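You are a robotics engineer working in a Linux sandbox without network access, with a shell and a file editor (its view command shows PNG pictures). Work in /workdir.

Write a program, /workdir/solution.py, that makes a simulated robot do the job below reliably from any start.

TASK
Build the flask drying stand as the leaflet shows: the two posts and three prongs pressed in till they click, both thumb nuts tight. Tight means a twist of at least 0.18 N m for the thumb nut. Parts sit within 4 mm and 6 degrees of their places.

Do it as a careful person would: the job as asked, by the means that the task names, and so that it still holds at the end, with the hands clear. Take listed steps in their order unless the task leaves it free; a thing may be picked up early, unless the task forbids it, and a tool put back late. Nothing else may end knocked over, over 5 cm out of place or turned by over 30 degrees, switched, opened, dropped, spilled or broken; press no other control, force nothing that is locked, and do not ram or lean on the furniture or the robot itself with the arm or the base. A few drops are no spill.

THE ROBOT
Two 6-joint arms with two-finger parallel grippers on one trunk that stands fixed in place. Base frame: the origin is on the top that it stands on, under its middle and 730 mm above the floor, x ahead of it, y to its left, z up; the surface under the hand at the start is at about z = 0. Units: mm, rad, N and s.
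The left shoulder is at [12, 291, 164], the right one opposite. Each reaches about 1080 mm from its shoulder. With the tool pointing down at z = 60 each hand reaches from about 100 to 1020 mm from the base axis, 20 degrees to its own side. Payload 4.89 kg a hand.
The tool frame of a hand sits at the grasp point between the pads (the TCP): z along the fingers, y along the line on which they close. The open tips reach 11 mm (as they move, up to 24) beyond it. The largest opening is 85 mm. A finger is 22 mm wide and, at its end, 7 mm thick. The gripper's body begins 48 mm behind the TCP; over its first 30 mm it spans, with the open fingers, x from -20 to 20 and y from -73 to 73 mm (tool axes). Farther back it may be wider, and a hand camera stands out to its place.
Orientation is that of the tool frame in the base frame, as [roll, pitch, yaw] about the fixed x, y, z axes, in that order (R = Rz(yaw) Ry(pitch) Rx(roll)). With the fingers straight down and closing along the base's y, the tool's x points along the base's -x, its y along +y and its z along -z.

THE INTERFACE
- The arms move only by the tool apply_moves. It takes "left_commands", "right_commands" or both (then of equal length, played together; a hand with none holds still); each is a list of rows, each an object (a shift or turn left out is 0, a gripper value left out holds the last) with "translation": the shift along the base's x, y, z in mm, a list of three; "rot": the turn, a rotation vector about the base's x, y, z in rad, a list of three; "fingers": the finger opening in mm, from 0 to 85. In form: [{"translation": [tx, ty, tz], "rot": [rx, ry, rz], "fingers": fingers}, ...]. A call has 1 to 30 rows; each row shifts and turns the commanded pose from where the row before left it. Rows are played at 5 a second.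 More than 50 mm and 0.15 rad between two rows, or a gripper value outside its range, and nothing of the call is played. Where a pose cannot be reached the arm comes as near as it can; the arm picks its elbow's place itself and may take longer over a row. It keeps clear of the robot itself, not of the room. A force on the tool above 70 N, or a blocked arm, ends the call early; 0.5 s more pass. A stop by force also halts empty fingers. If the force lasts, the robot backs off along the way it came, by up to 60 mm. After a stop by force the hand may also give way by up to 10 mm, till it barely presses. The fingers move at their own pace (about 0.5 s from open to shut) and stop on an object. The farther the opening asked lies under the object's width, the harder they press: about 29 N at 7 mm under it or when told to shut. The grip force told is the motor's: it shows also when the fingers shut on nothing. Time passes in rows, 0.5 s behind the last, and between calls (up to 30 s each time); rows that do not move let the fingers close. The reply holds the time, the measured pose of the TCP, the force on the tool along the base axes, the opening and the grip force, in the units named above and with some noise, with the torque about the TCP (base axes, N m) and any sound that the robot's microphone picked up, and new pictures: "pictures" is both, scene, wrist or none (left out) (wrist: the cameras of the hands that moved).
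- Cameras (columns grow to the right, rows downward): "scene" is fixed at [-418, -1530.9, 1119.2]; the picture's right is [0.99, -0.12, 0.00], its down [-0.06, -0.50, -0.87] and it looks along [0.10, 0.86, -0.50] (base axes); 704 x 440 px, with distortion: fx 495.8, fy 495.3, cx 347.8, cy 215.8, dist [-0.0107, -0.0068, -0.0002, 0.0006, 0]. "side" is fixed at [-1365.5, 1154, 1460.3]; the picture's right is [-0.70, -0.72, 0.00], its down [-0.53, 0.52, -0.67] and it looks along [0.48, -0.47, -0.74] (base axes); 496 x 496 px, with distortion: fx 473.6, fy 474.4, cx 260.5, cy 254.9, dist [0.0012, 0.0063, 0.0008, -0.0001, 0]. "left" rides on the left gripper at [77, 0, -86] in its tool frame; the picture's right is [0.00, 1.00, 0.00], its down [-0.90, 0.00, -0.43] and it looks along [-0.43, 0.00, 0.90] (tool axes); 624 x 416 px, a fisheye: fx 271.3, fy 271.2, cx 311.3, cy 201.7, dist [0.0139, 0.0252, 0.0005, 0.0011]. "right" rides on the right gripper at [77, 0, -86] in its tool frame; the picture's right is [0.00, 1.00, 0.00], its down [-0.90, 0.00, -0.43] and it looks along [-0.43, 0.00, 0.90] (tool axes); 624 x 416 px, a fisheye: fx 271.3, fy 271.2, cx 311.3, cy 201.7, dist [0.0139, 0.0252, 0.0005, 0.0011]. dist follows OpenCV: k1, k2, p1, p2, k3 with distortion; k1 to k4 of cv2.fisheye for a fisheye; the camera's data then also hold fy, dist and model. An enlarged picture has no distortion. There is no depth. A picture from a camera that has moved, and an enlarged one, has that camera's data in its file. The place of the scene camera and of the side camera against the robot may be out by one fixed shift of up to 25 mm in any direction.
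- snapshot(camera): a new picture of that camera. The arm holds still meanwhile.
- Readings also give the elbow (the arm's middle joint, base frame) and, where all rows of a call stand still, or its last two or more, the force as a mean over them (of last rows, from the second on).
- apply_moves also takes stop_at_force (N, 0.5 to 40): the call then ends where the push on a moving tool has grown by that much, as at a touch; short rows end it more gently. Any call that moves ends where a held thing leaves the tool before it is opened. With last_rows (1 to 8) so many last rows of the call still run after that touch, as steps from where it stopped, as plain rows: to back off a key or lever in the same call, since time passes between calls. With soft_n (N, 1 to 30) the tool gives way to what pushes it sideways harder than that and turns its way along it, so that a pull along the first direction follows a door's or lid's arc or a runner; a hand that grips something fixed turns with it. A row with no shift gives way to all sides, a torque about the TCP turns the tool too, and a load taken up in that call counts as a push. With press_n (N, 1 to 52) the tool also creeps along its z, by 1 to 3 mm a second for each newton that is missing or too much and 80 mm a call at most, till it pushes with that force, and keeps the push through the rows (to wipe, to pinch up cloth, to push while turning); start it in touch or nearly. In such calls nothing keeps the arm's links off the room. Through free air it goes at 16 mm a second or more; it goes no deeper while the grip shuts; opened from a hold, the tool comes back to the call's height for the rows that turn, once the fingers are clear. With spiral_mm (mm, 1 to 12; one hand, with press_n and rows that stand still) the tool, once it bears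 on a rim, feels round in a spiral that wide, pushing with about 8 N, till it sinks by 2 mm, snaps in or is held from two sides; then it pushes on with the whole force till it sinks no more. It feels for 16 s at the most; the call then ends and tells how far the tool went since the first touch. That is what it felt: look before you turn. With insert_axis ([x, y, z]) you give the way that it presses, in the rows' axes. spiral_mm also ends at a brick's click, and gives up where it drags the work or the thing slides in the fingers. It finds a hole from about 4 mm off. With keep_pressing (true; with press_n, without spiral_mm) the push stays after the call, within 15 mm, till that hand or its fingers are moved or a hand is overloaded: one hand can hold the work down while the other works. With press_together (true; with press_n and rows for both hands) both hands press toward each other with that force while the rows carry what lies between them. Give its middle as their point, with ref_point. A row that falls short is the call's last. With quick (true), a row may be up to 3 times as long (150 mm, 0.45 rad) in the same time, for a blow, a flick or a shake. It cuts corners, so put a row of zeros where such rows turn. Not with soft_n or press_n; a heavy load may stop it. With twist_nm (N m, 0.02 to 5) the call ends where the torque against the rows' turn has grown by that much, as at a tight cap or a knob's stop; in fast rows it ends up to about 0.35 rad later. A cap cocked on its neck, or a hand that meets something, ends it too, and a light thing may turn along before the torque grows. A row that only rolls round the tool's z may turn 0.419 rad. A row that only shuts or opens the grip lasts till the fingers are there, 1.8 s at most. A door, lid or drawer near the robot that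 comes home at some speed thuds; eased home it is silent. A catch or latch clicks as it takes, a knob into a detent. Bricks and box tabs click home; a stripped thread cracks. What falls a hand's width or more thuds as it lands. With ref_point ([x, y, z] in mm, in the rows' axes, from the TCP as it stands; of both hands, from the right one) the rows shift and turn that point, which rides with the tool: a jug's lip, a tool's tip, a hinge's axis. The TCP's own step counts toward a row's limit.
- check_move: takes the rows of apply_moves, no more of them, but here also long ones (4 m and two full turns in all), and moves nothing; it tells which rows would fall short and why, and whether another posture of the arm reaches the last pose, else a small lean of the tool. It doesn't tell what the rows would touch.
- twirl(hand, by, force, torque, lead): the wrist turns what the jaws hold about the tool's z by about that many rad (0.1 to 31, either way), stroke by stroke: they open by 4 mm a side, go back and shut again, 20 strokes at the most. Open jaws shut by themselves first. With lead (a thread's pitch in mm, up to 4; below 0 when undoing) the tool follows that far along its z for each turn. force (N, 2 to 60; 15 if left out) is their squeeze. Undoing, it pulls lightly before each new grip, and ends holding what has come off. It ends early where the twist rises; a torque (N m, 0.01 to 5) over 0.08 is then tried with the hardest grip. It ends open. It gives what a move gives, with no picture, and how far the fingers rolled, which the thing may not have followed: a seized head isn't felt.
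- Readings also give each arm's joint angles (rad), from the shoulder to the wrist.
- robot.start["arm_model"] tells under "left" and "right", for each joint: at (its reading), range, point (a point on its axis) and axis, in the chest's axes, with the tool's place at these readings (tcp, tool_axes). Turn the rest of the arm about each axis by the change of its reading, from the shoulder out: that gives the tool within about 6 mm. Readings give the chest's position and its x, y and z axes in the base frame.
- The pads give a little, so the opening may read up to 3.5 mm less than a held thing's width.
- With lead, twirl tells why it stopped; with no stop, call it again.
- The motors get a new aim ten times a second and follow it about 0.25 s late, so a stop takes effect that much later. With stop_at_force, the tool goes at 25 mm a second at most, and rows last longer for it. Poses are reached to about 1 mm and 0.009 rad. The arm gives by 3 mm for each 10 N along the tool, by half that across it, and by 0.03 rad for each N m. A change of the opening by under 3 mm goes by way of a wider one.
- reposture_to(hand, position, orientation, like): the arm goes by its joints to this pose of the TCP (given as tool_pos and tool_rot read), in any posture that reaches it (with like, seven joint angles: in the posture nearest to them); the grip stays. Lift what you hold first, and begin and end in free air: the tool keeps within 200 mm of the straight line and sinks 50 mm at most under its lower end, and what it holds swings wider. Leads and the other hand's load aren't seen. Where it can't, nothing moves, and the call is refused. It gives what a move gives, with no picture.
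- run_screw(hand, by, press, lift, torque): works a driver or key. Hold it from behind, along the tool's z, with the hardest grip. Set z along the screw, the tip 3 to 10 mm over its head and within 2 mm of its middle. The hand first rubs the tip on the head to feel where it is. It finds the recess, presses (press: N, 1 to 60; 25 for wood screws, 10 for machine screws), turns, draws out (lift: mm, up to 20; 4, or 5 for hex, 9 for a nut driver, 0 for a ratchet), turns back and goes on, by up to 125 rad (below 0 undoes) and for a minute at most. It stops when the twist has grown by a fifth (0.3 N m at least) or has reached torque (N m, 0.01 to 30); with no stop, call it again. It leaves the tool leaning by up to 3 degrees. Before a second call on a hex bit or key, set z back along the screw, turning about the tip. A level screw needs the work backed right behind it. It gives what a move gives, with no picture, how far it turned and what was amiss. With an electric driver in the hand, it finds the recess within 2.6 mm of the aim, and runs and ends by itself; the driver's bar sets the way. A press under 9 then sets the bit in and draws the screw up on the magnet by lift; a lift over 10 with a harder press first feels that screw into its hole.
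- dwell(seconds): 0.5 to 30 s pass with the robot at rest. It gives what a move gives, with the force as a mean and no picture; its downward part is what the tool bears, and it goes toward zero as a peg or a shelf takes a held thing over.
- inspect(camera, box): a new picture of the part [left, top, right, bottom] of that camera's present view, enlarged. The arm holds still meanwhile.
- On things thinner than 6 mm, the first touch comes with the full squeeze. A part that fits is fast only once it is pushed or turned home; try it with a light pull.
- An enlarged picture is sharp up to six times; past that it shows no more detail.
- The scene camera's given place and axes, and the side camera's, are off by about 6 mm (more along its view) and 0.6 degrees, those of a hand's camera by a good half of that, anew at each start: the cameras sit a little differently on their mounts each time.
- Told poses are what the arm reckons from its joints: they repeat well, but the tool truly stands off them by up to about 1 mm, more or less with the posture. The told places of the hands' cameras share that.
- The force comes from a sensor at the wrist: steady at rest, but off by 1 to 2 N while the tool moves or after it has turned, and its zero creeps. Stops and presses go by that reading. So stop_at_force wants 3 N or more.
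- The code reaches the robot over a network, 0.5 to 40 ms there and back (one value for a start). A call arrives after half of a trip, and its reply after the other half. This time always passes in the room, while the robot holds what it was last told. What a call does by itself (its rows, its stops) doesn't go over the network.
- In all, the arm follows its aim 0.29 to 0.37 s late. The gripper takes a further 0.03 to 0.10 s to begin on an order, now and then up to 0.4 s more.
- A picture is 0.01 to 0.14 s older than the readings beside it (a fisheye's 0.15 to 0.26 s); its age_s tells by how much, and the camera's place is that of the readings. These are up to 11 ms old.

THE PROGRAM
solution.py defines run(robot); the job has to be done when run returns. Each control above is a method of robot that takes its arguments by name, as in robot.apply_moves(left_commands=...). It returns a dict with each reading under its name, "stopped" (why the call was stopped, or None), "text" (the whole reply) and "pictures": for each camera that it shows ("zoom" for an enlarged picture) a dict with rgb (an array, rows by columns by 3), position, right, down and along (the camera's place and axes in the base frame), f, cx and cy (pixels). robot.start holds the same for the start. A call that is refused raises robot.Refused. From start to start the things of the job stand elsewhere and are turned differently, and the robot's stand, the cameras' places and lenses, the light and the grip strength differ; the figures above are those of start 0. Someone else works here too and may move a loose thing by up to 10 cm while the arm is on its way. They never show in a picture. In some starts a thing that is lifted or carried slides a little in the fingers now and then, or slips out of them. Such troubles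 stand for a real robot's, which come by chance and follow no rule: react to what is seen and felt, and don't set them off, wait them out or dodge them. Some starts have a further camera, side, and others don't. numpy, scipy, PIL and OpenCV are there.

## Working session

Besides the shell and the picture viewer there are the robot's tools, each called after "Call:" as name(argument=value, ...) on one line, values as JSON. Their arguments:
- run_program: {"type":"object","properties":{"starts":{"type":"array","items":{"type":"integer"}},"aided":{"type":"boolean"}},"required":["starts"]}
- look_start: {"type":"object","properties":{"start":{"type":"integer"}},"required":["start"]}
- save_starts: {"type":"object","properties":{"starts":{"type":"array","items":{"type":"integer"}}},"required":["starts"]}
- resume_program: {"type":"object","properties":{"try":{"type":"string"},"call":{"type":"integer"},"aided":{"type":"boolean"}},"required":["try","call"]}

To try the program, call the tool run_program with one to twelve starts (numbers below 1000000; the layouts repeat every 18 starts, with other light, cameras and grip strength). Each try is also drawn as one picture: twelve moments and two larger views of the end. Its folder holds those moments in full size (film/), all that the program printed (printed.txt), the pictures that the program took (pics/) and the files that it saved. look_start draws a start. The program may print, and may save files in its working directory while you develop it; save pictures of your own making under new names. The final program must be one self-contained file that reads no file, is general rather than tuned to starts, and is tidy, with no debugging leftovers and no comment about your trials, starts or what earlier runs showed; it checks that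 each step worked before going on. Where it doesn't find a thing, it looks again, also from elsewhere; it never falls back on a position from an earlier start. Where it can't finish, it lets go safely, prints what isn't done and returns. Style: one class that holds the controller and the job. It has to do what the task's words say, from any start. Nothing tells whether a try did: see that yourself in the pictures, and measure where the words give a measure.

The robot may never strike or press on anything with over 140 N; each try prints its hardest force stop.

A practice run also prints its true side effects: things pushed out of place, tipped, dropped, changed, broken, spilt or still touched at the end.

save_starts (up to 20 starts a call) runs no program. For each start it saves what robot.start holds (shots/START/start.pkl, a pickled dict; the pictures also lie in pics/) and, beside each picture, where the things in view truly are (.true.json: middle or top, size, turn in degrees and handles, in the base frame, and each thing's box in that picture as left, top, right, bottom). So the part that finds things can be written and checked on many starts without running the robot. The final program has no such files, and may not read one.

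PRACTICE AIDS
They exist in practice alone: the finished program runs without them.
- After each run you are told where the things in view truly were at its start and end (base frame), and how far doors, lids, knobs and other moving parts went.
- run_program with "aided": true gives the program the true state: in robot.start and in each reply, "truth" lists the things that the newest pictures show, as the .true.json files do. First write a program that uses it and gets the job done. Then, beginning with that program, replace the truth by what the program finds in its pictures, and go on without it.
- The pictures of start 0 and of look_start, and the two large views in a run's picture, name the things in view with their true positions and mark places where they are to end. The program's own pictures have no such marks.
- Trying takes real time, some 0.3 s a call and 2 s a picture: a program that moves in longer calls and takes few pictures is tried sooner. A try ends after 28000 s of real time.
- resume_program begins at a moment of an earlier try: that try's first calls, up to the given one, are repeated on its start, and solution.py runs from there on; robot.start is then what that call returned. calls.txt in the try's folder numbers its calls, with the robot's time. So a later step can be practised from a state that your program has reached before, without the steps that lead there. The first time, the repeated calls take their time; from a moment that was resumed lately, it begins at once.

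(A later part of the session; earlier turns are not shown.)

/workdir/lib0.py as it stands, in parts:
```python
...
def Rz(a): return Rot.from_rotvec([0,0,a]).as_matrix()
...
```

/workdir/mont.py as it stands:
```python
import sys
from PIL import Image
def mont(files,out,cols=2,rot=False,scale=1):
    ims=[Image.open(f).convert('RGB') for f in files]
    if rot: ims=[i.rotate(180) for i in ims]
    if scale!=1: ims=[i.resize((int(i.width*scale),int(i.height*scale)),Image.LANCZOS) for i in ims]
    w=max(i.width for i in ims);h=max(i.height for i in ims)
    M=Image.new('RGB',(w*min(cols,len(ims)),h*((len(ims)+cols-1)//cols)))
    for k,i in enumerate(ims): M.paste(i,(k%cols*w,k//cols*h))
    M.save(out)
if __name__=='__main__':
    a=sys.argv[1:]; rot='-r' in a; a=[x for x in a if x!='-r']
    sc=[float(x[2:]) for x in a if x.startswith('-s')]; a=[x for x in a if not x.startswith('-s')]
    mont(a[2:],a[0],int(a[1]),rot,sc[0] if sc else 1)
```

Call:
run_program(starts=[0])

```text
start 0: the program ran to its end; ended at 112 s after 98 calls; force stops 0; side effects: none; picture: runs/003_start0/film.png
truly, at the start (base frame, mm): drying stand base middle [350.0, 52.0, 26.0], turned -82.0 degrees; draining grid middle [181.0, 263.0, 5.0], turned -87.0 degrees; slotted shelf middle [514.0, 389.0, 5.0], turned -123.0 degrees; brush cup middle [263.0, -163.0, 35.0], turned -110.0 degrees; flask prong middle [400.0, -283.0, 70.0], turned -77.0 degrees; flask prong middle [412.0, -332.0, 70.0], turned -77.0 degrees; flask prong middle [423.0, -381.0, 70.0], turned -77.0 degrees; square post middle [378.0, -186.0, 78.0], turned -77.0 degrees; thumb nut middle [289.0, -237.0, 9.0], turned -122.0 degrees; square post middle [389.0, -235.0, 78.0], turned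 -77.0 degrees; thumb nut middle [561.0, -334.0, 9.0], turned 146.0 degrees; drying stand leaflet middle [625.0, -36.0, 133.0], turned -90.0 degrees; bud vase middle [680.0, -430.0, 75.0], turned -90.0 degrees; peg holder middle [400.0, -283.0, 9.0], turned -77.0 degrees
truly, at the end (base frame, mm): drying stand base middle [350.0, 52.0, 26.0], turned -82.0 degrees; draining grid middle [181.0, 263.0, 5.0], turned -87.0 degrees; slotted shelf middle [514.0, 389.0, 5.0], turned -123.0 degrees; brush cup middle [263.0, -163.0, 35.0], turned -110.0 degrees; flask prong middle [400.0, -283.0, 70.0], turned -77.0 degrees; flask prong middle [412.0, -332.0, 70.0], turned -77.0 degrees; flask prong middle [423.0, -381.0, 70.0], turned -77.0 degrees; square post middle [378.0, -186.0, 78.0], turned -77.0 degrees; thumb nut middle [289.0, -237.0, 9.0], turned -122.0 degrees; square post middle [389.0, -235.0, 78.0], turned -77.0 degrees; thumb nut middle [561.0, -334.0, 9.0], turned 146.0 degrees; peg holder middle [400.0, -283.0, 9.0], turned -77.0 degrees; bud vase middle [680.0, -430.0, 75.0], turned -90.0 degrees; paper napkins middle [670.0, 510.0, 66.0], turned -78.0 degrees
nd would fall short: row 1 (row 1: the arm would meet the robot's body; short by 67.0 mm and 0.0 rad; no clear posture reaches the last pose from here; it does with the tool turned by [-0.367, 0.367, 0.0] rad about the base axes)", 'right hand would fall short': "row 1 (row 1: the arm would meet the robot's body; short by 67.0 mm and 0.0 rad; no clear posture reaches the last pose from here; it does with the tool turned by [-0.367, 0.367, 0.0] rad about the base axes)", 'pictures': {}}
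[-30, -294, 80] {'stopped': None, 'text': "right hand would fall short: row 1 (row 1: the arm would meet the robot's body; short by 307.0 mm and 0.0 rad; no clear posture reaches the last pose from here; it does with the tool turned by [0.367, -0.367, 0.0] rad about the base axes)", 'right hand would fall short': "row 1 (row 1: the arm would meet the robot's body; short by 307.0 mm and 0.0 rad; no clear posture reaches the last pose from here; it does with the tool turned by [0.367, -0.367, 0.0] rad about the base axes)", 'pictures': {}}
[100, 0, 30] {'stopped': None, 'text': "right hand would fall short: row 1 (row 1: the arm would meet the robot's body; short by 16.0 mm and 0.0 rad; no clear posture reaches the last pose from here; it does with the tool turned by [-0.192, 0.192, 0.0] rad about the base axes)", 'right hand would fall short': "row 1 (row 1: the arm would meet the robot's body; short by 16.0 mm and 0.0 rad; no clear posture reaches the last pose from here; it does with the tool turned by [-0.192, 0.192, 0.0] rad about the base axes)", 'pictures': {}}
[-30, 100, 30] {'stopped': None, 'text': "right hand would fall short: row 1 (row 1: the arm would meet the robot's body; short by 175.0 mm and 0.0 rad; no clear posture reaches the last pose from here; it does with the tool turned by [-0.367, -0.367, 0.0] rad about the base axes)", 'right hand would fall short': "row 1 (row 1: the arm would meet the robot's body; short by 175.0 mm and 0.0 rad; no clear posture reaches the last pose from here; it does with the tool turned by [-0.367, -0.367, 0.0] rad about the base axes)", 'pictures': {}}
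[205, 520, 30] {'stopped': None, 'text': 'right hand would fall short: row 1 (row 1: the arm would meet the other arm; short by 251.0 mm and 0.0 rad; no clear posture reaches the last pose from here)', 'right hand would fall short': 'row 1 (row 1: the arm would meet the other arm; short by 251.0 mm and 0.0 rad; no clear posture reaches the last pose from here)', 'pictures': {}}
```

```bash
cd /workdir; D=runs/003_start0; grep -v "^left\|^right\|^chest\|^t:" $D/printed.txt | cut -c1-260; python3 mont.py v/a.png 3 $D/sq0.png $D/rd0.png $D/ring0.png $D/sq1.png $D/rd1.png $D/ring1.png; python3 mont.py v/b.png 3 $D/posttop.png $D/prongtop.png $D/shelfhole.png $D/postfoot.png $D/prongfoot.png $D/nut1.png
```

```text
[348.6, 51.7, 187.1] [0.611, -0.021, 0.0, 2.009, 1.981, 1.562, 0.611]
base0 [156, 9, 468, 322] 1.48 times; it has a 402.0 (624, 624, 3)
[349.5, 52.5, 186.2] [0.614, -0.016, 0.0, 2.005, 1.977, 1.574, -0.182]
base1 [154, 8, 467, 322] 1.47 times; it has a 399.5 (624, 624, 3)
[350.4, 53.4, 186.1] [0.62, -0.016, 0.0, 2.009, 1.986, 1.588, -0.955]
base2 [153, 10, 466, 323] 1.48 times; it has a 401.1 (624, 624, 3)
[350.5, 53.1, 186.1] [0.62, -0.019, 0.0, 2.014, 1.997, 1.588, -1.78]
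base3 [155, 10, 468, 323] 1.48 times; it has a 401.2 (624, 624, 3)
[351.4, 52.0, 185.8] [0.618, -0.021, 0.0, 2.019, 2.009, 1.583, -2.477]
base4 [155, 10, 468, 323] 1.48 times; it has a 401.2 (624, 624, 3)
[350.0, 4.8, 219.3] [0.798, 0.185, 0.0, 1.67, 1.632, 1.787, -0.749]
base5 [174, 28, 446, 300] 1.82 times; it has a 493.6 (624, 624, 3)
[396.7, 51.8, 159.7] [0.483, 0.197, 0.0, 1.803, 1.719, 1.424, 0.459]
base6 [142, 0, 480, 335] 1.31 times; it has a 355.4 (624, 624, 3)
[349.2, 50.9, 185.8] [0.609, -0.021, 0.0, 2.016, 1.995, 1.557, 1.412]
base7 [155, 9, 468, 323] 1.48 times; it has a 400.4 (624, 624, 3)
[350.2, 50.8, 187.3] [0.609, -0.024, 0.0, 2.018, 2.002, 1.56, 2.175]
base8 [155, 10, 467, 321] 1.49 times; it has a 402.9 (624, 624, 3)
[348.8, -12.1, 173.0] [0.843, 0.291, 0.0, 1.658, 1.658, 1.831, 2.449]
base9 [154, 9, 467, 322] 1.48 times; it has a 400.4 (624, 624, 3)
[272.7, 51.5, 166.1] [0.948, -0.12, 0.0, 2.332, 2.503, 1.962, 0.894]
base10 [153, 8, 467, 322] 1.47 times; it has a 397.9 (624, 624, 3)
[340.7, 52.9, 302.8] [0.588, -0.072, 0.0, 1.733, 1.569, 1.504, 0.583]
base11 [204, 59, 418, 273] 2.52 times; it has a 683.3 (624, 624, 3)
sq0 [253, 109, 368, 224] 5.14 times; it has a 1395.7 (624, 624, 3)
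sq1 [260, 113, 363, 216] 5.79 times; it has a 1569.6 (624, 624, 3)
rd0 [254, 108, 369, 223] 5.14 times; it has a 1395.7 (624, 624, 3)
rd1 [259, 113, 362, 216] 5.78 times; it has a 1567.8 (624, 624, 3)
ring0 [254, 108, 369, 223] 5.14 times; it has a 1395.7 (624, 624, 3)
ring1 [259, 116, 361, 218] 5.85 times; it has a 1587.8 (624, 624, 3)
shelf0 [163, 19, 458, 313] 1.62 times; it has a 440.0 (624, 624, 3)
shelf1 [166, 19, 459, 312] 1.64 times; it has a 443.7 (624, 624, 3)
shelf2 [163, 20, 457, 314] 1.63 times; it has a 442.7 (624, 624, 3)
shelf3 [164, 18, 457, 312] 1.63 times; it has a 442.9 (624, 624, 3)
shelfhole [266, 120, 357, 210] 6.60 times; it has a 1790.6 (624, 624, 3)
grid0 [201, 55, 420, 274] 2.44 times; it has a 661.9 (624, 624, 3)
grid1 [202, 57, 420, 276] 2.46 times; it has a 667.4 (624, 624, 3)
grid2 [201, 54, 420, 274] 2.44 times; it has a 661.2 (624, 624, 3)
[387.0, -286.1, 280.5]
pegs0 [184, 39, 437, 292] 2.02 times; it has a 548.0 (624, 624, 3)
[325.9, -300.1, 243.4]
pegs1 [175, 29, 447, 301] 1.82 times; it has a 494.6 (624, 624, 3)
[347.2, -254.1, 250.3]
pegs2 [176, 30, 447, 302] 1.83 times; it has a 497.8 (624, 624, 3)
[362.9, -329.9, 250.0]
pegs3 [175, 31, 447, 302] 1.83 times; it has a 496.4 (624, 624, 3)
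[403.0, -296.1, 279.4]
pegs4 [184, 39, 437, 292] 2.02 times; it has a 548.0 (624, 624, 3)
[401.1, -283.6, 279.4]
pegs5 [182, 26, 438, 283] 1.95 times; it has a 528.4 (624, 624, 3)
posttop [270, 122, 355, 207] 7.08 times; it has a 1920.8 (624, 624, 3)
postfoot [282, 46, 342, 106] 8.33 times; it has a 2258.9 (624, 624, 3)
prongtop [267, 123, 353, 208] 7.00 times; it has a 1899.6 (624, 624, 3)
prongfoot [280, 52, 342, 114] 8.23 times; it has a 2233.2 (624, 624, 3)
cup0 [257, 111, 366, 219] 5.45 times; it has a 1478.4 (624, 624, 3)
cup1 [256, 112, 364, 221] 5.48 times; it has a 1486.4 (624, 624, 3)
cup2 [255, 110, 364, 219] 5.44 times; it has a 1476.8 (624, 624, 3)
nut0 [281, 136, 341, 196] 8.58 times; it has a 2327.8 (624, 624, 3)
nut1 [281, 136, 341, 196] 8.58 times; it has a 2327.8 (624, 624, 3)
nut2 [281, 135, 341, 195] 8.58 times; it has a 2327.8 (624, 624, 3)
[330, -420, 25] {'stopped': None, 'text': 'every row is in reach', 'every row is in reach': '', 'pictures': {}}
[280, -420, 25] {'stopped': None, 'text': "right hand would fall short: row 1 (row 1: the arm would meet the robot's body; short by 31.0 mm and 0.0 rad; no clear posture reaches the last pose from here; it does with the tool turned by [-0.192, 0.192, 0.0] rad 
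[240, -420, 25] {'stopped': None, 'text': "right hand would fall short: row 1 (row 1: the arm would meet the robot's body; short by 51.0 mm and 0.0 rad; no clear posture reaches the last pose from here; it does with the tool turned by [-0.262, 0.0, 0.0] rad ab
[200, -420, 25] {'stopped': None, 'text': "right hand would fall short: row 1 (row 1: the arm would meet the robot's body; short by 124.0 mm and 0.0 rad; no clear posture reaches the last pose from here; it does with the tool turned by [0.0, 0.524, 0.0] rad ab
[200, -420, 150] {'stopped': None, 'text': "right hand would fall short: row 1 (row 1: the arm would meet the robot's body; short by 67.0 mm and 0.0 rad; no clear posture reaches the last pose from here; it does with the tool turned by [-0.367, 0.367, 0.0] rad
[-30, -294, 80] {'stopped': None, 'text': "right hand would fall short: row 1 (row 1: the arm would meet the robot's body; short by 307.0 mm and 0.0 rad; no clear posture reaches the last pose from here; it does with the tool turned by [0.367, -0.367, 0.0] rad
[100, 0, 30] {'stopped': None, 'text': "right hand would fall short: row 1 (row 1: the arm would meet the robot's body; short by 16.0 mm and 0.0 rad; no clear posture reaches the last pose from here; it does with the tool turned by [-0.192, 0.192, 0.0] rad abo
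[-30, 100, 30] {'stopped': None, 'text': "right hand would fall short: row 1 (row 1: the arm would meet the robot's body; short by 175.0 mm and 0.0 rad; no clear posture reaches the last pose from here; it does with the tool turned by [-0.367, -0.367, 0.0] rad
[205, 520, 30] {'stopped': None, 'text': 'right hand would fall short: row 1 (row 1: the arm would meet the other arm; short by 251.0 mm and 0.0 rad; no clear posture reaches the last pose from here)', 'right hand would fall short': 'row 1 (row 1: the arm woul
```

View /workdir/v/a.png

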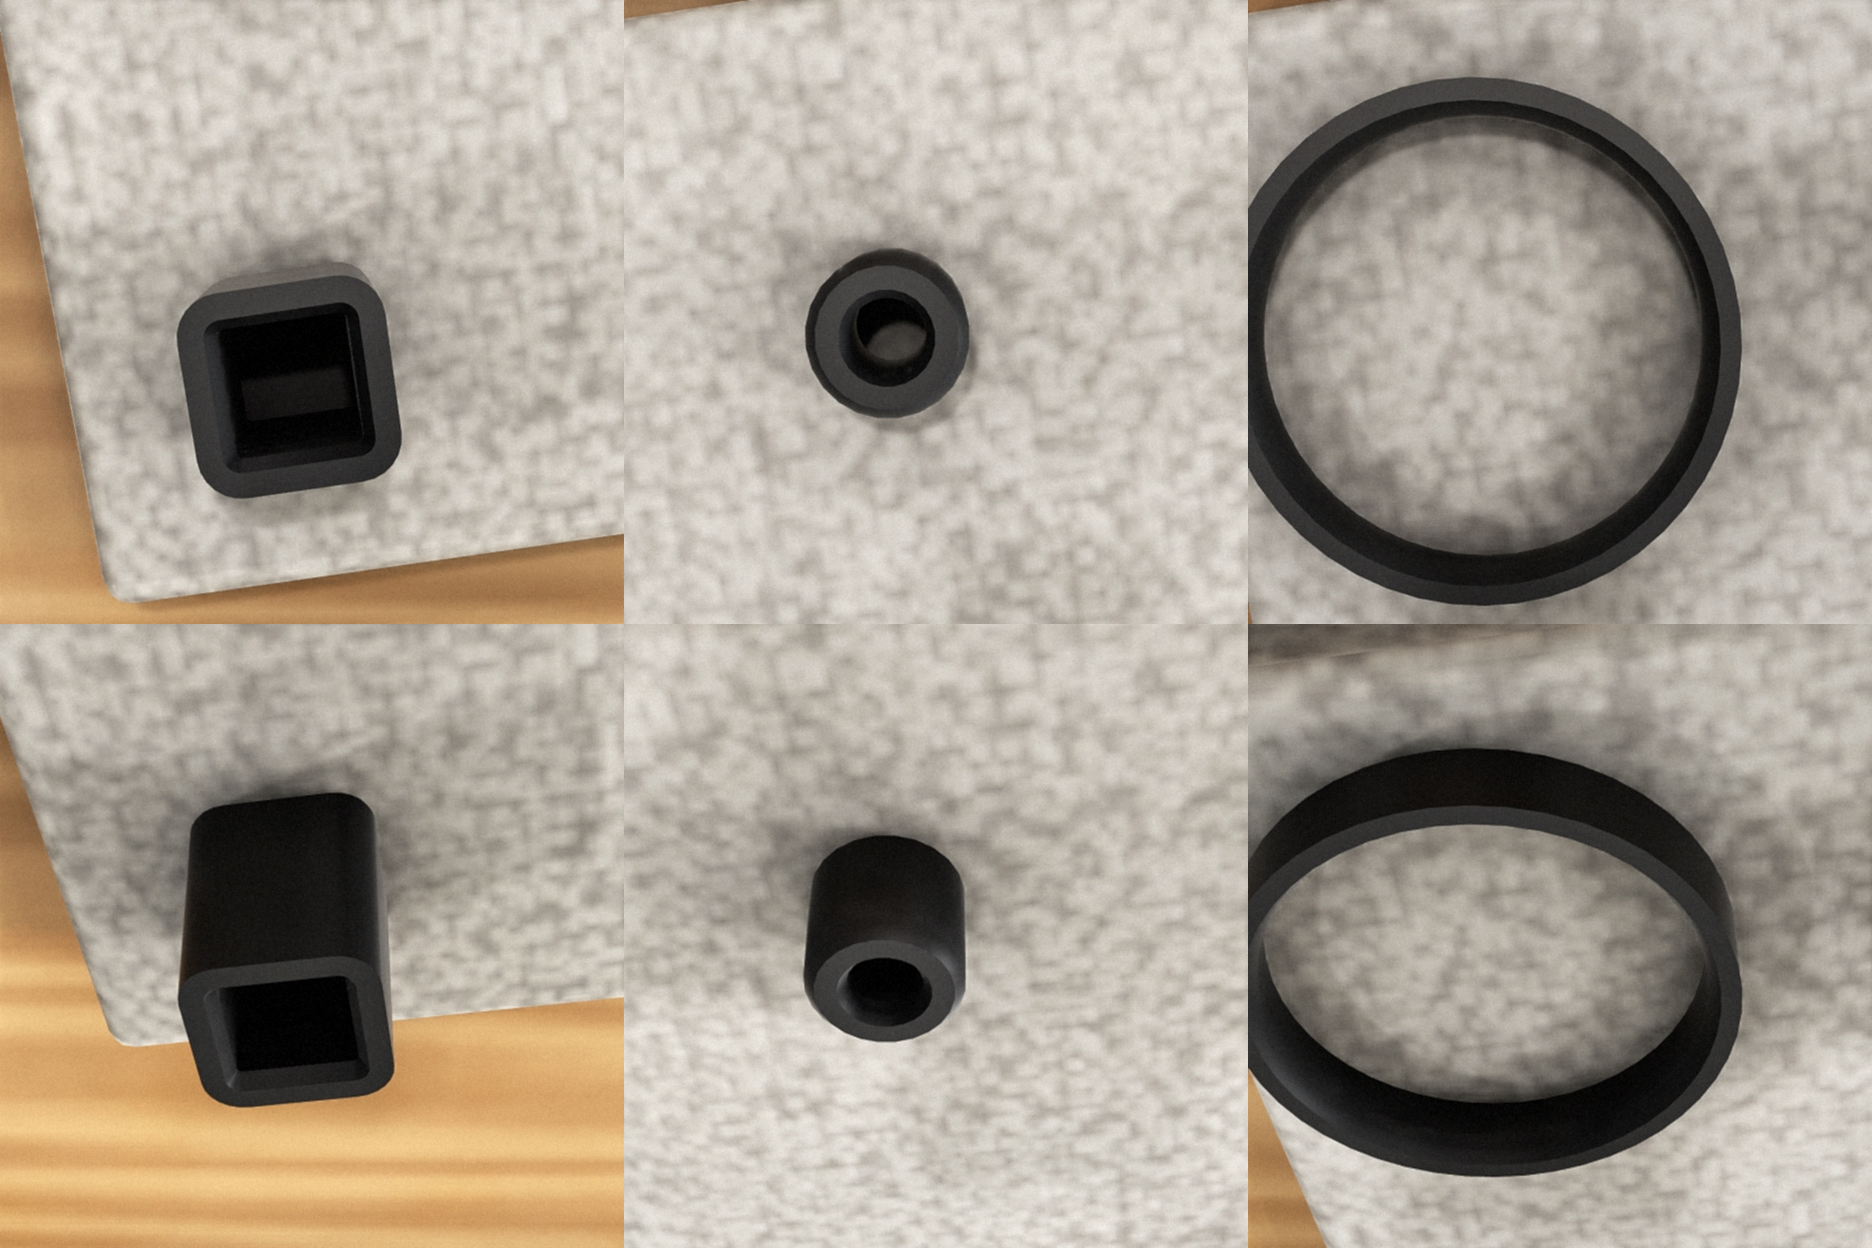

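View /workdir/v/b.png

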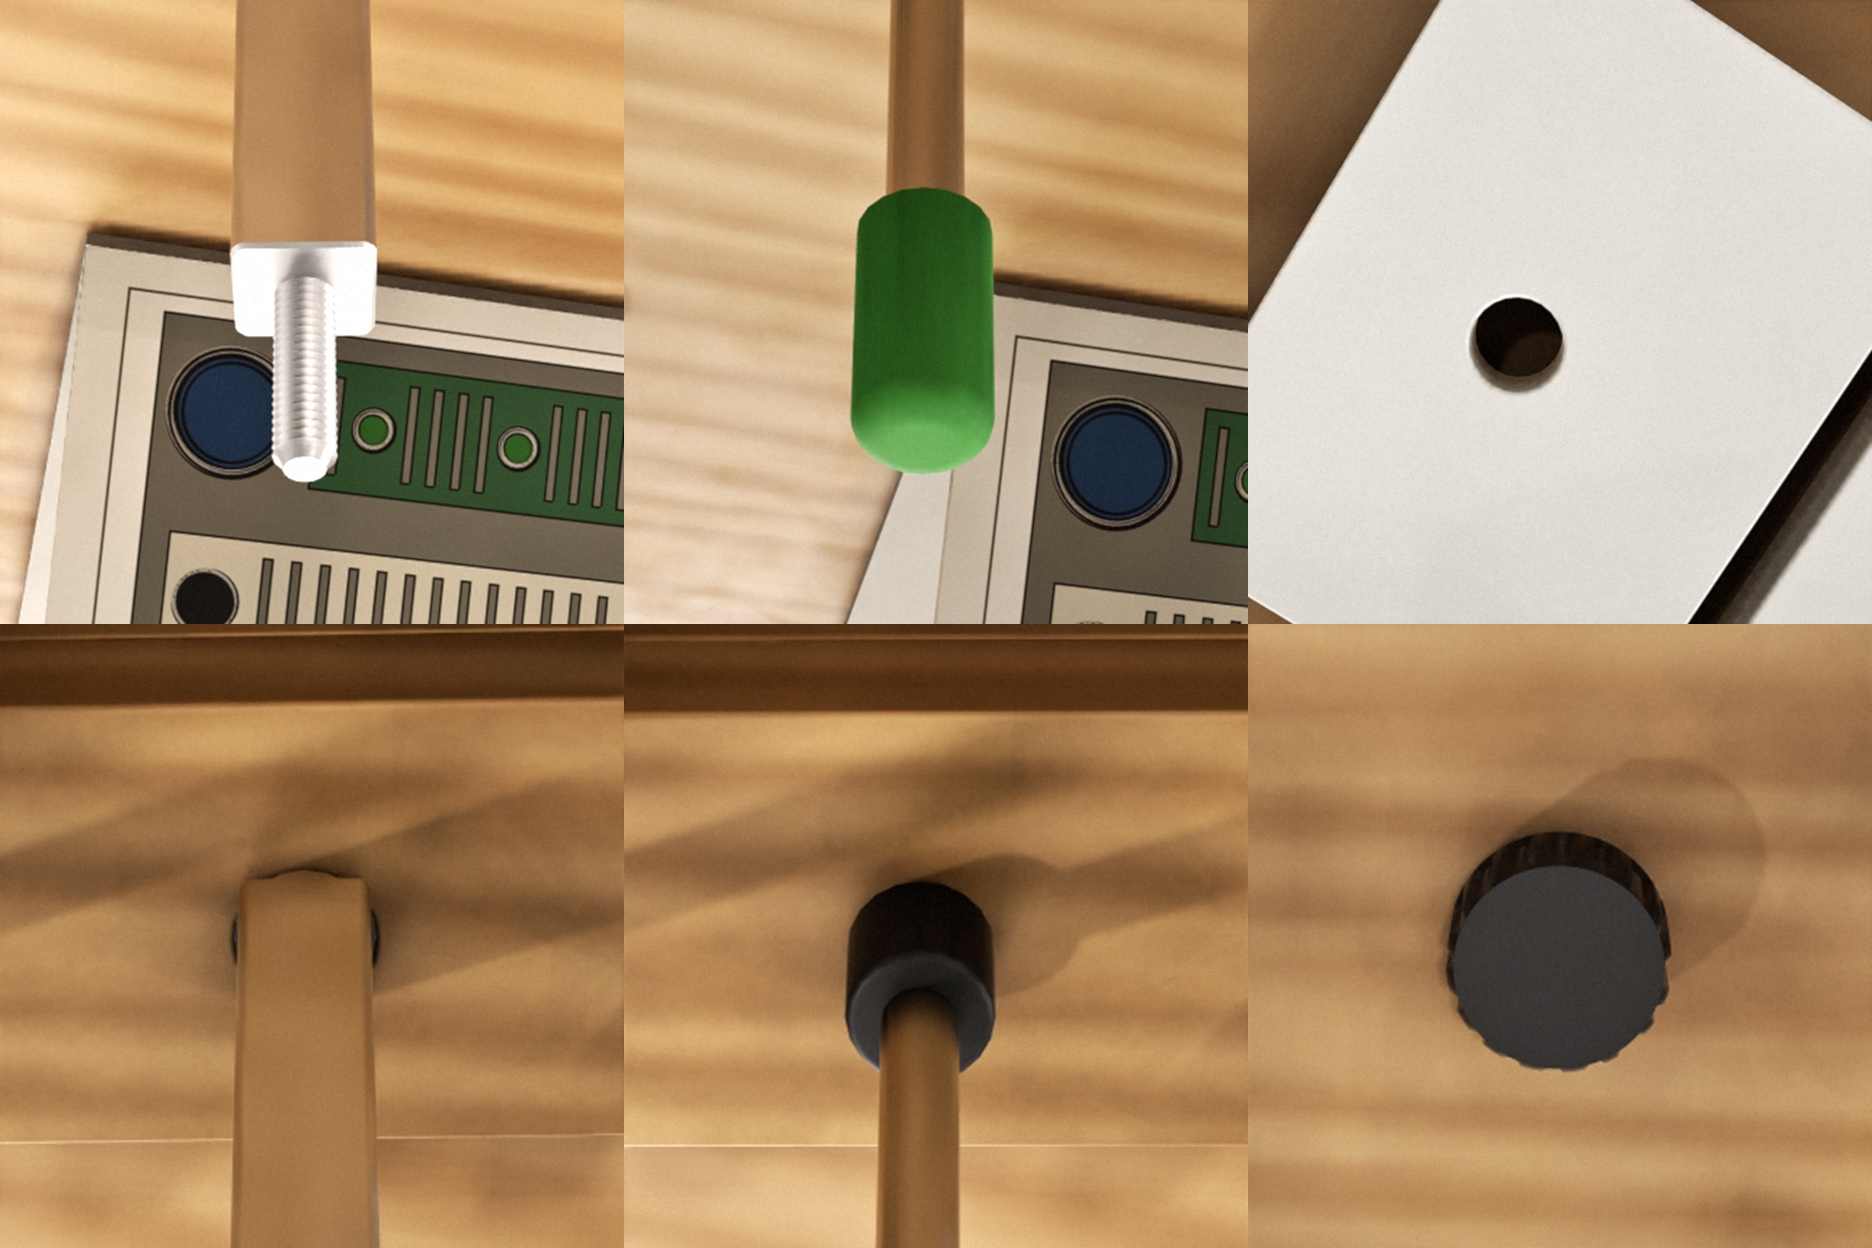

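```bash
cd /workdir; cat > geo.py <<'E'
import numpy as np, cv2, pickle, sys
from scipy.optimize import least_squares
from scipy.ndimage import map_coordinates
from lib0 import *
def load(f): return pickle.load(open(f,'rb'))
def circle(x,y,r,z,n=48):
    a=np.arange(n)*2*np.pi/n; return np.c_[x+r*np.cos(a),y+r*np.sin(a),np.full(n,z)]
def rsq(x,y,a,b,r,z):
    o=[]
    for k,(sx,sy) in enumerate([(1,1),(-1,1),(-1,-1),(1,-1)]):
        t=k*np.pi/2+np.linspace(0,np.pi/2,6); o.append(np.c_[x+sx*(a-r)+r*np.cos(t),y+sy*(b-r)+r*np.sin(t),np.full(6,z)])
    return np.vstack(o)
def cam(pic,cal):
    p,R=pic['tool']; C=np.array([pic['right'],pic['down'],pic['along']]).T
    W=R@Rot.from_rotvec(cal[3:]/1000).as_matrix()@R.T
    return pic['position']+R@cal[:3], W@C
def proj(pic,cal,P):
    p,C=cam(pic,cal); c=(P-p)@C
    return np.c_[pic['cx']+pic['f']*c[:,0]/c[:,2],pic['cy']+pic['f']*c[:,1]/c[:,2]]
def measure(pic,img,uv,pol,search,step=5):
    h=cv2.convexHull(uv.astype(np.float32),returnPoints=False)[:,0]
    a,b=h,np.roll(h,-1); L=np.linalg.norm(uv[b]-uv[a],axis=1); cum=np.r_[0,np.cumsum(L)]
    s=np.arange(0.5,cum[-1],max(step,cum[-1]/150)); i=np.searchsorted(cum,s)-1; t=(s-cum[i])/L[i]
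    a,b=a[i],b[i]; q=uv[a]*(1-t[:,None])+uv[b]*t[:,None]; d=(uv[b]-uv[a])/L[i][:,None]
    n=np.c_[d[:,1],-d[:,0]]; n*=np.sign(((q-uv.mean(0))*n).sum(1))[:,None]
    o=np.arange(-search-1,search+1.01,0.5)
    pts=q[:,None]+n[:,None]*o[None,:,None]
    pr=sum(map_coordinates(img,[(pts+w*d[:,None])[...,1],(pts+w*d[:,None])[...,0]],order=1,cval=np.nan) for w in(-1.5,0,1.5))/3
    g=(pr[:,2:]-pr[:,:-2]); g=g*pol if pol else abs(g); ok=np.isfinite(g).all(1); g=np.nan_to_num(g)
    k=np.clip(g.argmax(1),2,g.shape[1]-3); r=np.arange(len(k))
    w=np.stack([np.maximum(g[r,k+j]-0.4*g[r,k],0) for j in range(-2,3)],1)+1e-9
    e=o[1:-1][k]+0.5*(w*np.arange(-2,3)).sum(1)/w.sum(1)
    ok&=g[r,k]>0.35*np.percentile(g[r,k],80)
    return a[ok],b[ok],t[ok],n[ok],(q+n*e[:,None])[ok]
def fit(pics,model,x0,chan,prior={},searches=(14,10,6,3,2,2),out=None,show=True,cal0=np.zeros(6),calsig=(3,6)):
    names=list(x0); x=np.r_[[x0[n] for n in names],cal0].astype(float); xs=x.copy()
    imgs=[[cv2.GaussianBlur(c(p['rgb'].astype(np.float32)),(0,0),0.8) for c in chan] for p in pics]
    for S in searches:
        F=model(dict(zip(names,x))); M=[]
        for j,p in enumerate(pics):
            for k,(V,pol,ch) in enumerate(F):
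                uv=proj(p,x[-6:],V)
                if (uv.max(0)<0).any() or (uv.min(0)>624).any(): continue
                m=measure(p,imgs[j][ch],uv,pol,S*max(1,p['f']/700))
                if len(m[0]): M.append((j,k,m))
        def res(x,split=False):
            d=dict(zip(names,x)); F=model(d); R=[]
            for j,k,(a,b,t,n,e) in M:
                V=F[k][0]; P=V[a]*(1-t[:,None])+V[b]*t[:,None]
                R.append((((proj(pics[j],x[-6:],P)-e)*n).sum(1))*500/max(500,pics[j]['f']))
            if split: return R
            return np.concatenate(R+[(x[-6:-3]-cal0[:3])/calsig[0],(x[-3:]-cal0[3:])/calsig[1],(x[:-6]-xs[:-6])*0.01])
        r=least_squares(res,x,loss='cauchy',f_scale=max(0.4,S/5),max_nfev=15); x=r.x
    R=res(x,True)
    print({n:round(float(v),2) for n,v in zip(names,x)}); print('cal',x[-6:].round(2))
    print('med resid',[round(float(np.median(abs(np.concatenate([r for r,m in zip(R,M) if m[0]==j]+[[0]])))),2) for j in range(len(pics))])
    if out:
        F=model(dict(zip(names,x))); ims=[]
        for j,p in enumerate(pics):
            im=p['rgb'][:,:,::-1].copy()
            for V,_,_ in F:
                uv=proj(p,x[-6:],V); cv2.polylines(im,[(cv2.convexHull(uv.astype(np.float32))*16).astype(np.int32)],True,(255,0,255),1,cv2.LINE_AA,4)
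            cv2.imwrite(f'v/{out}{j}.png',im)
    return dict(zip(names,x)),x[-6:]
def place(V,x,y,yaw): return V@Rz(np.radians(yaw)).T+[x,y,0]
gray=lambda a:a.mean(2)
blue=lambda a:a[...,2]
E
cat > g1.py <<'E'
from geo import *
D='runs/003_start0/'
pics=[load(D+f'base{k}.pkl') for k in range(12)]+[load(D+f'{n}{k}.pkl') for n in('sq','rd','ring') for k in(0,1)]
def model(g):
    F=[]
    for x in(g['sx0'],g['sx1']): F.append((np.r_[rsq(x,g['sy'],g['sa'],g['sa'],g['sr'],g['h']),rsq(x,g['sy'],g['sa'],g['sa'],g['sr'],g['sh'])],1,0))
    for x in(g['r0'],g['r1'],g['r2']): F.append((np.r_[circle(x,g['ry'],g['rr'],g['h']),circle(x,g['ry'],g['rr'],g['rh']-2),circle(x,g['ry'],g['rr']-1.3,g['rh'])],1,0))
    F.append((np.r_[circle(g['gx'],g['gy'],g['gr'],g['h']),circle(g['gx'],g['gy'],g['gr'],g['gh'])],1,0))
    F.append((np.r_[rsq(0,0,g['a'],g['b'],3,g['h']-0.5),rsq(0,0,g['a'],g['b'],3,g['z0'])],-1,1))
    return [(place(V,g['x'],g['y'],g['yaw']),p,c) for V,p,c in F]
x0=dict(x=350,y=52,yaw=-82,h=22,sx0=-103,sx1=103,sy=44,sa=12,sr=4,sh=52,r0=-98,r1=-34,r2=30,ry=-36,rr=9.5,rh=40,gx=92,gy=-36,gr=31,gh=34,a=130,b=75,z0=1)
g,cal=fit(pics,model,x0,[gray,lambda a:(a[...,2]-a[...,0])/(a.mean(2)+30)*100],out='f')
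E
time python3 g1.py; python3 mont.py v/a.png 3 v/f{0,9,10,13,15,17}.png
```

```text
{'x': 349.57, 'y': 51.8, 'yaw': -81.87, 'h': 23.06, 'sx0': -99.94, 'sx1': 99.92, 'sy': 45.03, 'sa': 11.18, 'sr': 5.05, 'sh': 51.25, 'r0': -95.01, 'r1': -30.15, 'r2': 34.96, 'ry': -35.9, 'rr': 8.87, 'rh': 39.44, 'gx': 96.88, 'gy': -36.0, 'gr': 27.94, 'gh': 32.34, 'a': 129.07, 'b': 74.39, 'z0': 3.23}
cal [-2.93  3.68 12.94  1.41  1.36  1.61]
med resid [0.2, 0.23, 0.29, 0.37, 0.41, 0.32, 0.13, 0.22, 0.13, 0.2, 0.39, 0.08, 0.29, 0.14, 0.34, 0.16, 0.23, 0.15]
real	0m6.744s
user	0m10.187s
sys	0m0.168s
```

View /workdir/v/a.png

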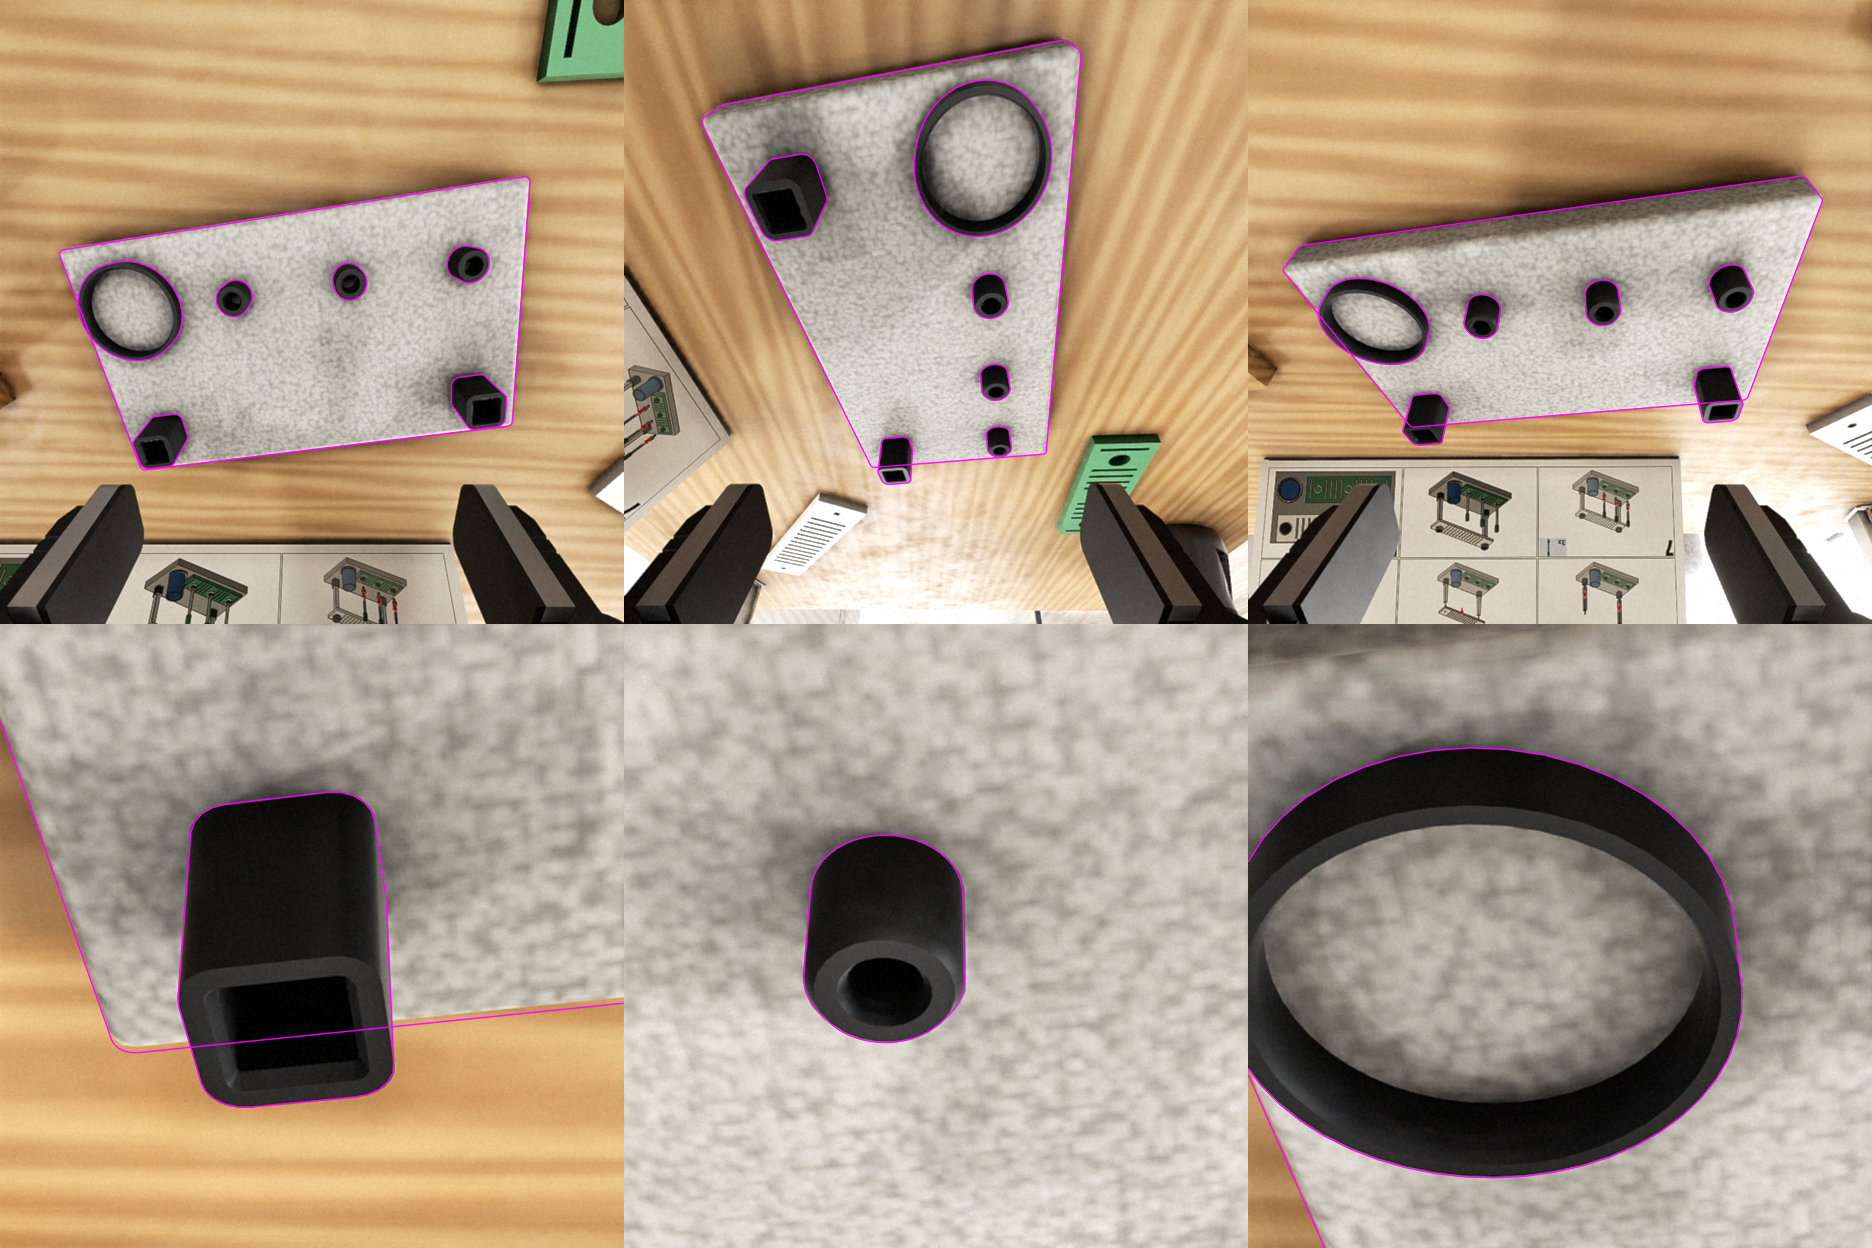

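```bash
cd /workdir; cat > g2.py <<'E'
from geo import *
import geo
D='runs/003_start0/'
pics=[load(D+f'base{k}.pkl') for k in range(12)]+[load(D+f'{n}{k}.pkl') for n in('sq','rd','ring') for k in(0,1)]
def model(g):
    F=[]
    for x in(-100,100): F.append((np.r_[rsq(x,45,g['sa'],g['sa'],g['sr'],g['h']),rsq(x,45,g['sa'],g['sa'],g['sr'],52)],1,0))
    for x in(-95,-30,35): F.append((np.r_[circle(x,-36,g['rr'],g['h']),circle(x,-36,g['rr'],g['rh']-g['ch']),circle(x,-36,g['rt'],g['rh'])],1,0))
    F.append((np.r_[circle(97,-36,g['gr'],g['h']),circle(97,-36,g['gr'],g['gh'])],1,0))
    return [(place(V,g['x'],g['y'],g['yaw']),p,c) for V,p,c in F]
x0=dict(x=349.6,y=51.8,yaw=-81.9,h=24,sa=11.2,sr=5,rr=9,rh=40,ch=2,rt=7.7,gr=28,gh=33)
for fs in (0.99,1.01,1):
    P=[dict(p,f=p['f']*fs) for p in pics]
    g,cal=fit(P,model,x0,[gray],cal0=np.array([-2.9,3.7,12.2,1.4,1.4,1.6]),searches=(5,3,2))
pics=[load(D+f'shelf{k}.pkl') for k in range(4)]+[load(D+'shelfhole.pkl')]
def model(g):
    F=[(np.r_[rsq(0,0,g['a'],g['b'],.5,10),rsq(0,0,g['a'],g['b'],.5,0)],-1,0)]
    for x in(g['x0'],g['x1']): F.append((circle(x,g['hy'],g['r'],g['hz']),1,0))
    for k in range(13): F.append((rsq(g['s0']+(k-6)*g['sp'],0,g['sw'],g['sl'],.2,10),1,0))
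    return [(place(V,g['x'],g['y'],g['yaw']),p,c) for V,p,c in F]
fit(pics,model,dict(x=514,y=389,yaw=-123,a=118,b=28,x0=-100,x1=100,hy=0,r=3.5,hz=9.5,s0=0,sp=12.5,sw=2,sl=20),[blue],cal0=cal,calsig=(.001,.001),out='s',searches=(8,5,3,2))
pics=[load(D+f'grid{k}.pkl') for k in range(3)]
green=lambda a:(a[...,1]-a[...,0])/(a.mean(2)+30)*100
def model(g):
    F=[(np.r_[rsq(0,0,g['a'],g['b'],.5,10),rsq(0,0,g['a'],g['b'],.5,0)],-1,0)]
    for x in(g['x0'],g['x1'],g['x2']): F.append((circle(x,g['hy'],g['r'],g['hz']),1,1))
    return [(place(V,g['x'],g['y'],g['yaw']),p,c) for V,p,c in F]
fit(pics,model,dict(x=181,y=263,yaw=-87,a=91,b=28,x0=-65,x1=0,x2=65,hy=0,r=10,hz=10),[green,lambda a:a[...,1]],cal0=cal,calsig=(.001,.001),out='g',searches=(8,5,3,2))
E
python3 g2.py; python3 mont.py v/a.png 3 v/s{1,3}.png v/g{0,2}.png runs/003_start0/{cup1,pegs0}.png
```

```text
{'x': 349.55, 'y': 51.86, 'yaw': -81.91, 'h': 23.32, 'sa': 11.08, 'sr': 4.8, 'rr': 8.88, 'rh': 39.02, 'ch': 1.45, 'rt': 7.94, 'gr': 27.91, 'gh': 32.42}
cal [-3.61  3.43 14.65  0.19  0.88  1.78]
med resid [0.14, 0.17, 0.21, 0.31, 0.43, 0.36, 0.19, 0.14, 0.19, 0.24, 0.42, 0.26, 0.3, 0.34, 0.36, 0.19, 0.15, 0.19]
{'x': 349.62, 'y': 51.81, 'yaw': -81.91, 'h': 23.41, 'sa': 11.17, 'sr': 5.11, 'rr': 8.88, 'rh': 39.25, 'ch': 1.49, 'rt': 7.9, 'gr': 28.07, 'gh': 32.36}
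cal [-2.3   3.44 10.5   0.27  2.74  1.94]
med resid [0.16, 0.25, 0.33, 0.36, 0.2, 0.28, 0.12, 0.26, 0.11, 0.23, 0.49, 0.38, 0.32, 0.36, 0.53, 0.19, 0.32, 0.1]
{'x': 349.59, 'y': 51.84, 'yaw': -81.91, 'h': 23.37, 'sa': 11.11, 'sr': 4.91, 'rr': 8.87, 'rh': 39.16, 'ch': 1.48, 'rt': 7.9, 'gr': 27.99, 'gh': 32.42}
cal [-2.99  3.53 12.57  0.63  1.94  1.96]
med resid [0.14, 0.13, 0.18, 0.3, 0.3, 0.17, 0.13, 0.18, 0.11, 0.1, 0.46, 0.12, 0.38, 0.34, 0.41, 0.19, 0.16, 0.13]
{'x': 513.93, 'y': 389.05, 'yaw': -122.65, 'a': 117.73, 'b': 27.96, 'x0': -99.81, 'x1': 99.52, 'hy': 0.09, 'r': 3.52, 'hz': 10.09, 's0': -0.07, 'sp': 12.47, 'sw': 1.86, 'sl': 20.73}
cal [-3.34  3.53 12.57  0.63  1.94  1.96]
med resid [0.53, 0.11, 0.07, 0.35, 0.05]
{'x': 180.69, 'y': 263.17, 'yaw': -87.46, 'a': 90.79, 'b': 28.1, 'x0': -64.93, 'x1': -0.1, 'x2': 64.84, 'hy': 0.03, 'r': 9.41, 'hz': 9.82}
cal [-2.99  3.53 12.57  0.63  1.94  1.96]
med resid [0.04, 0.07, 0.07]
```

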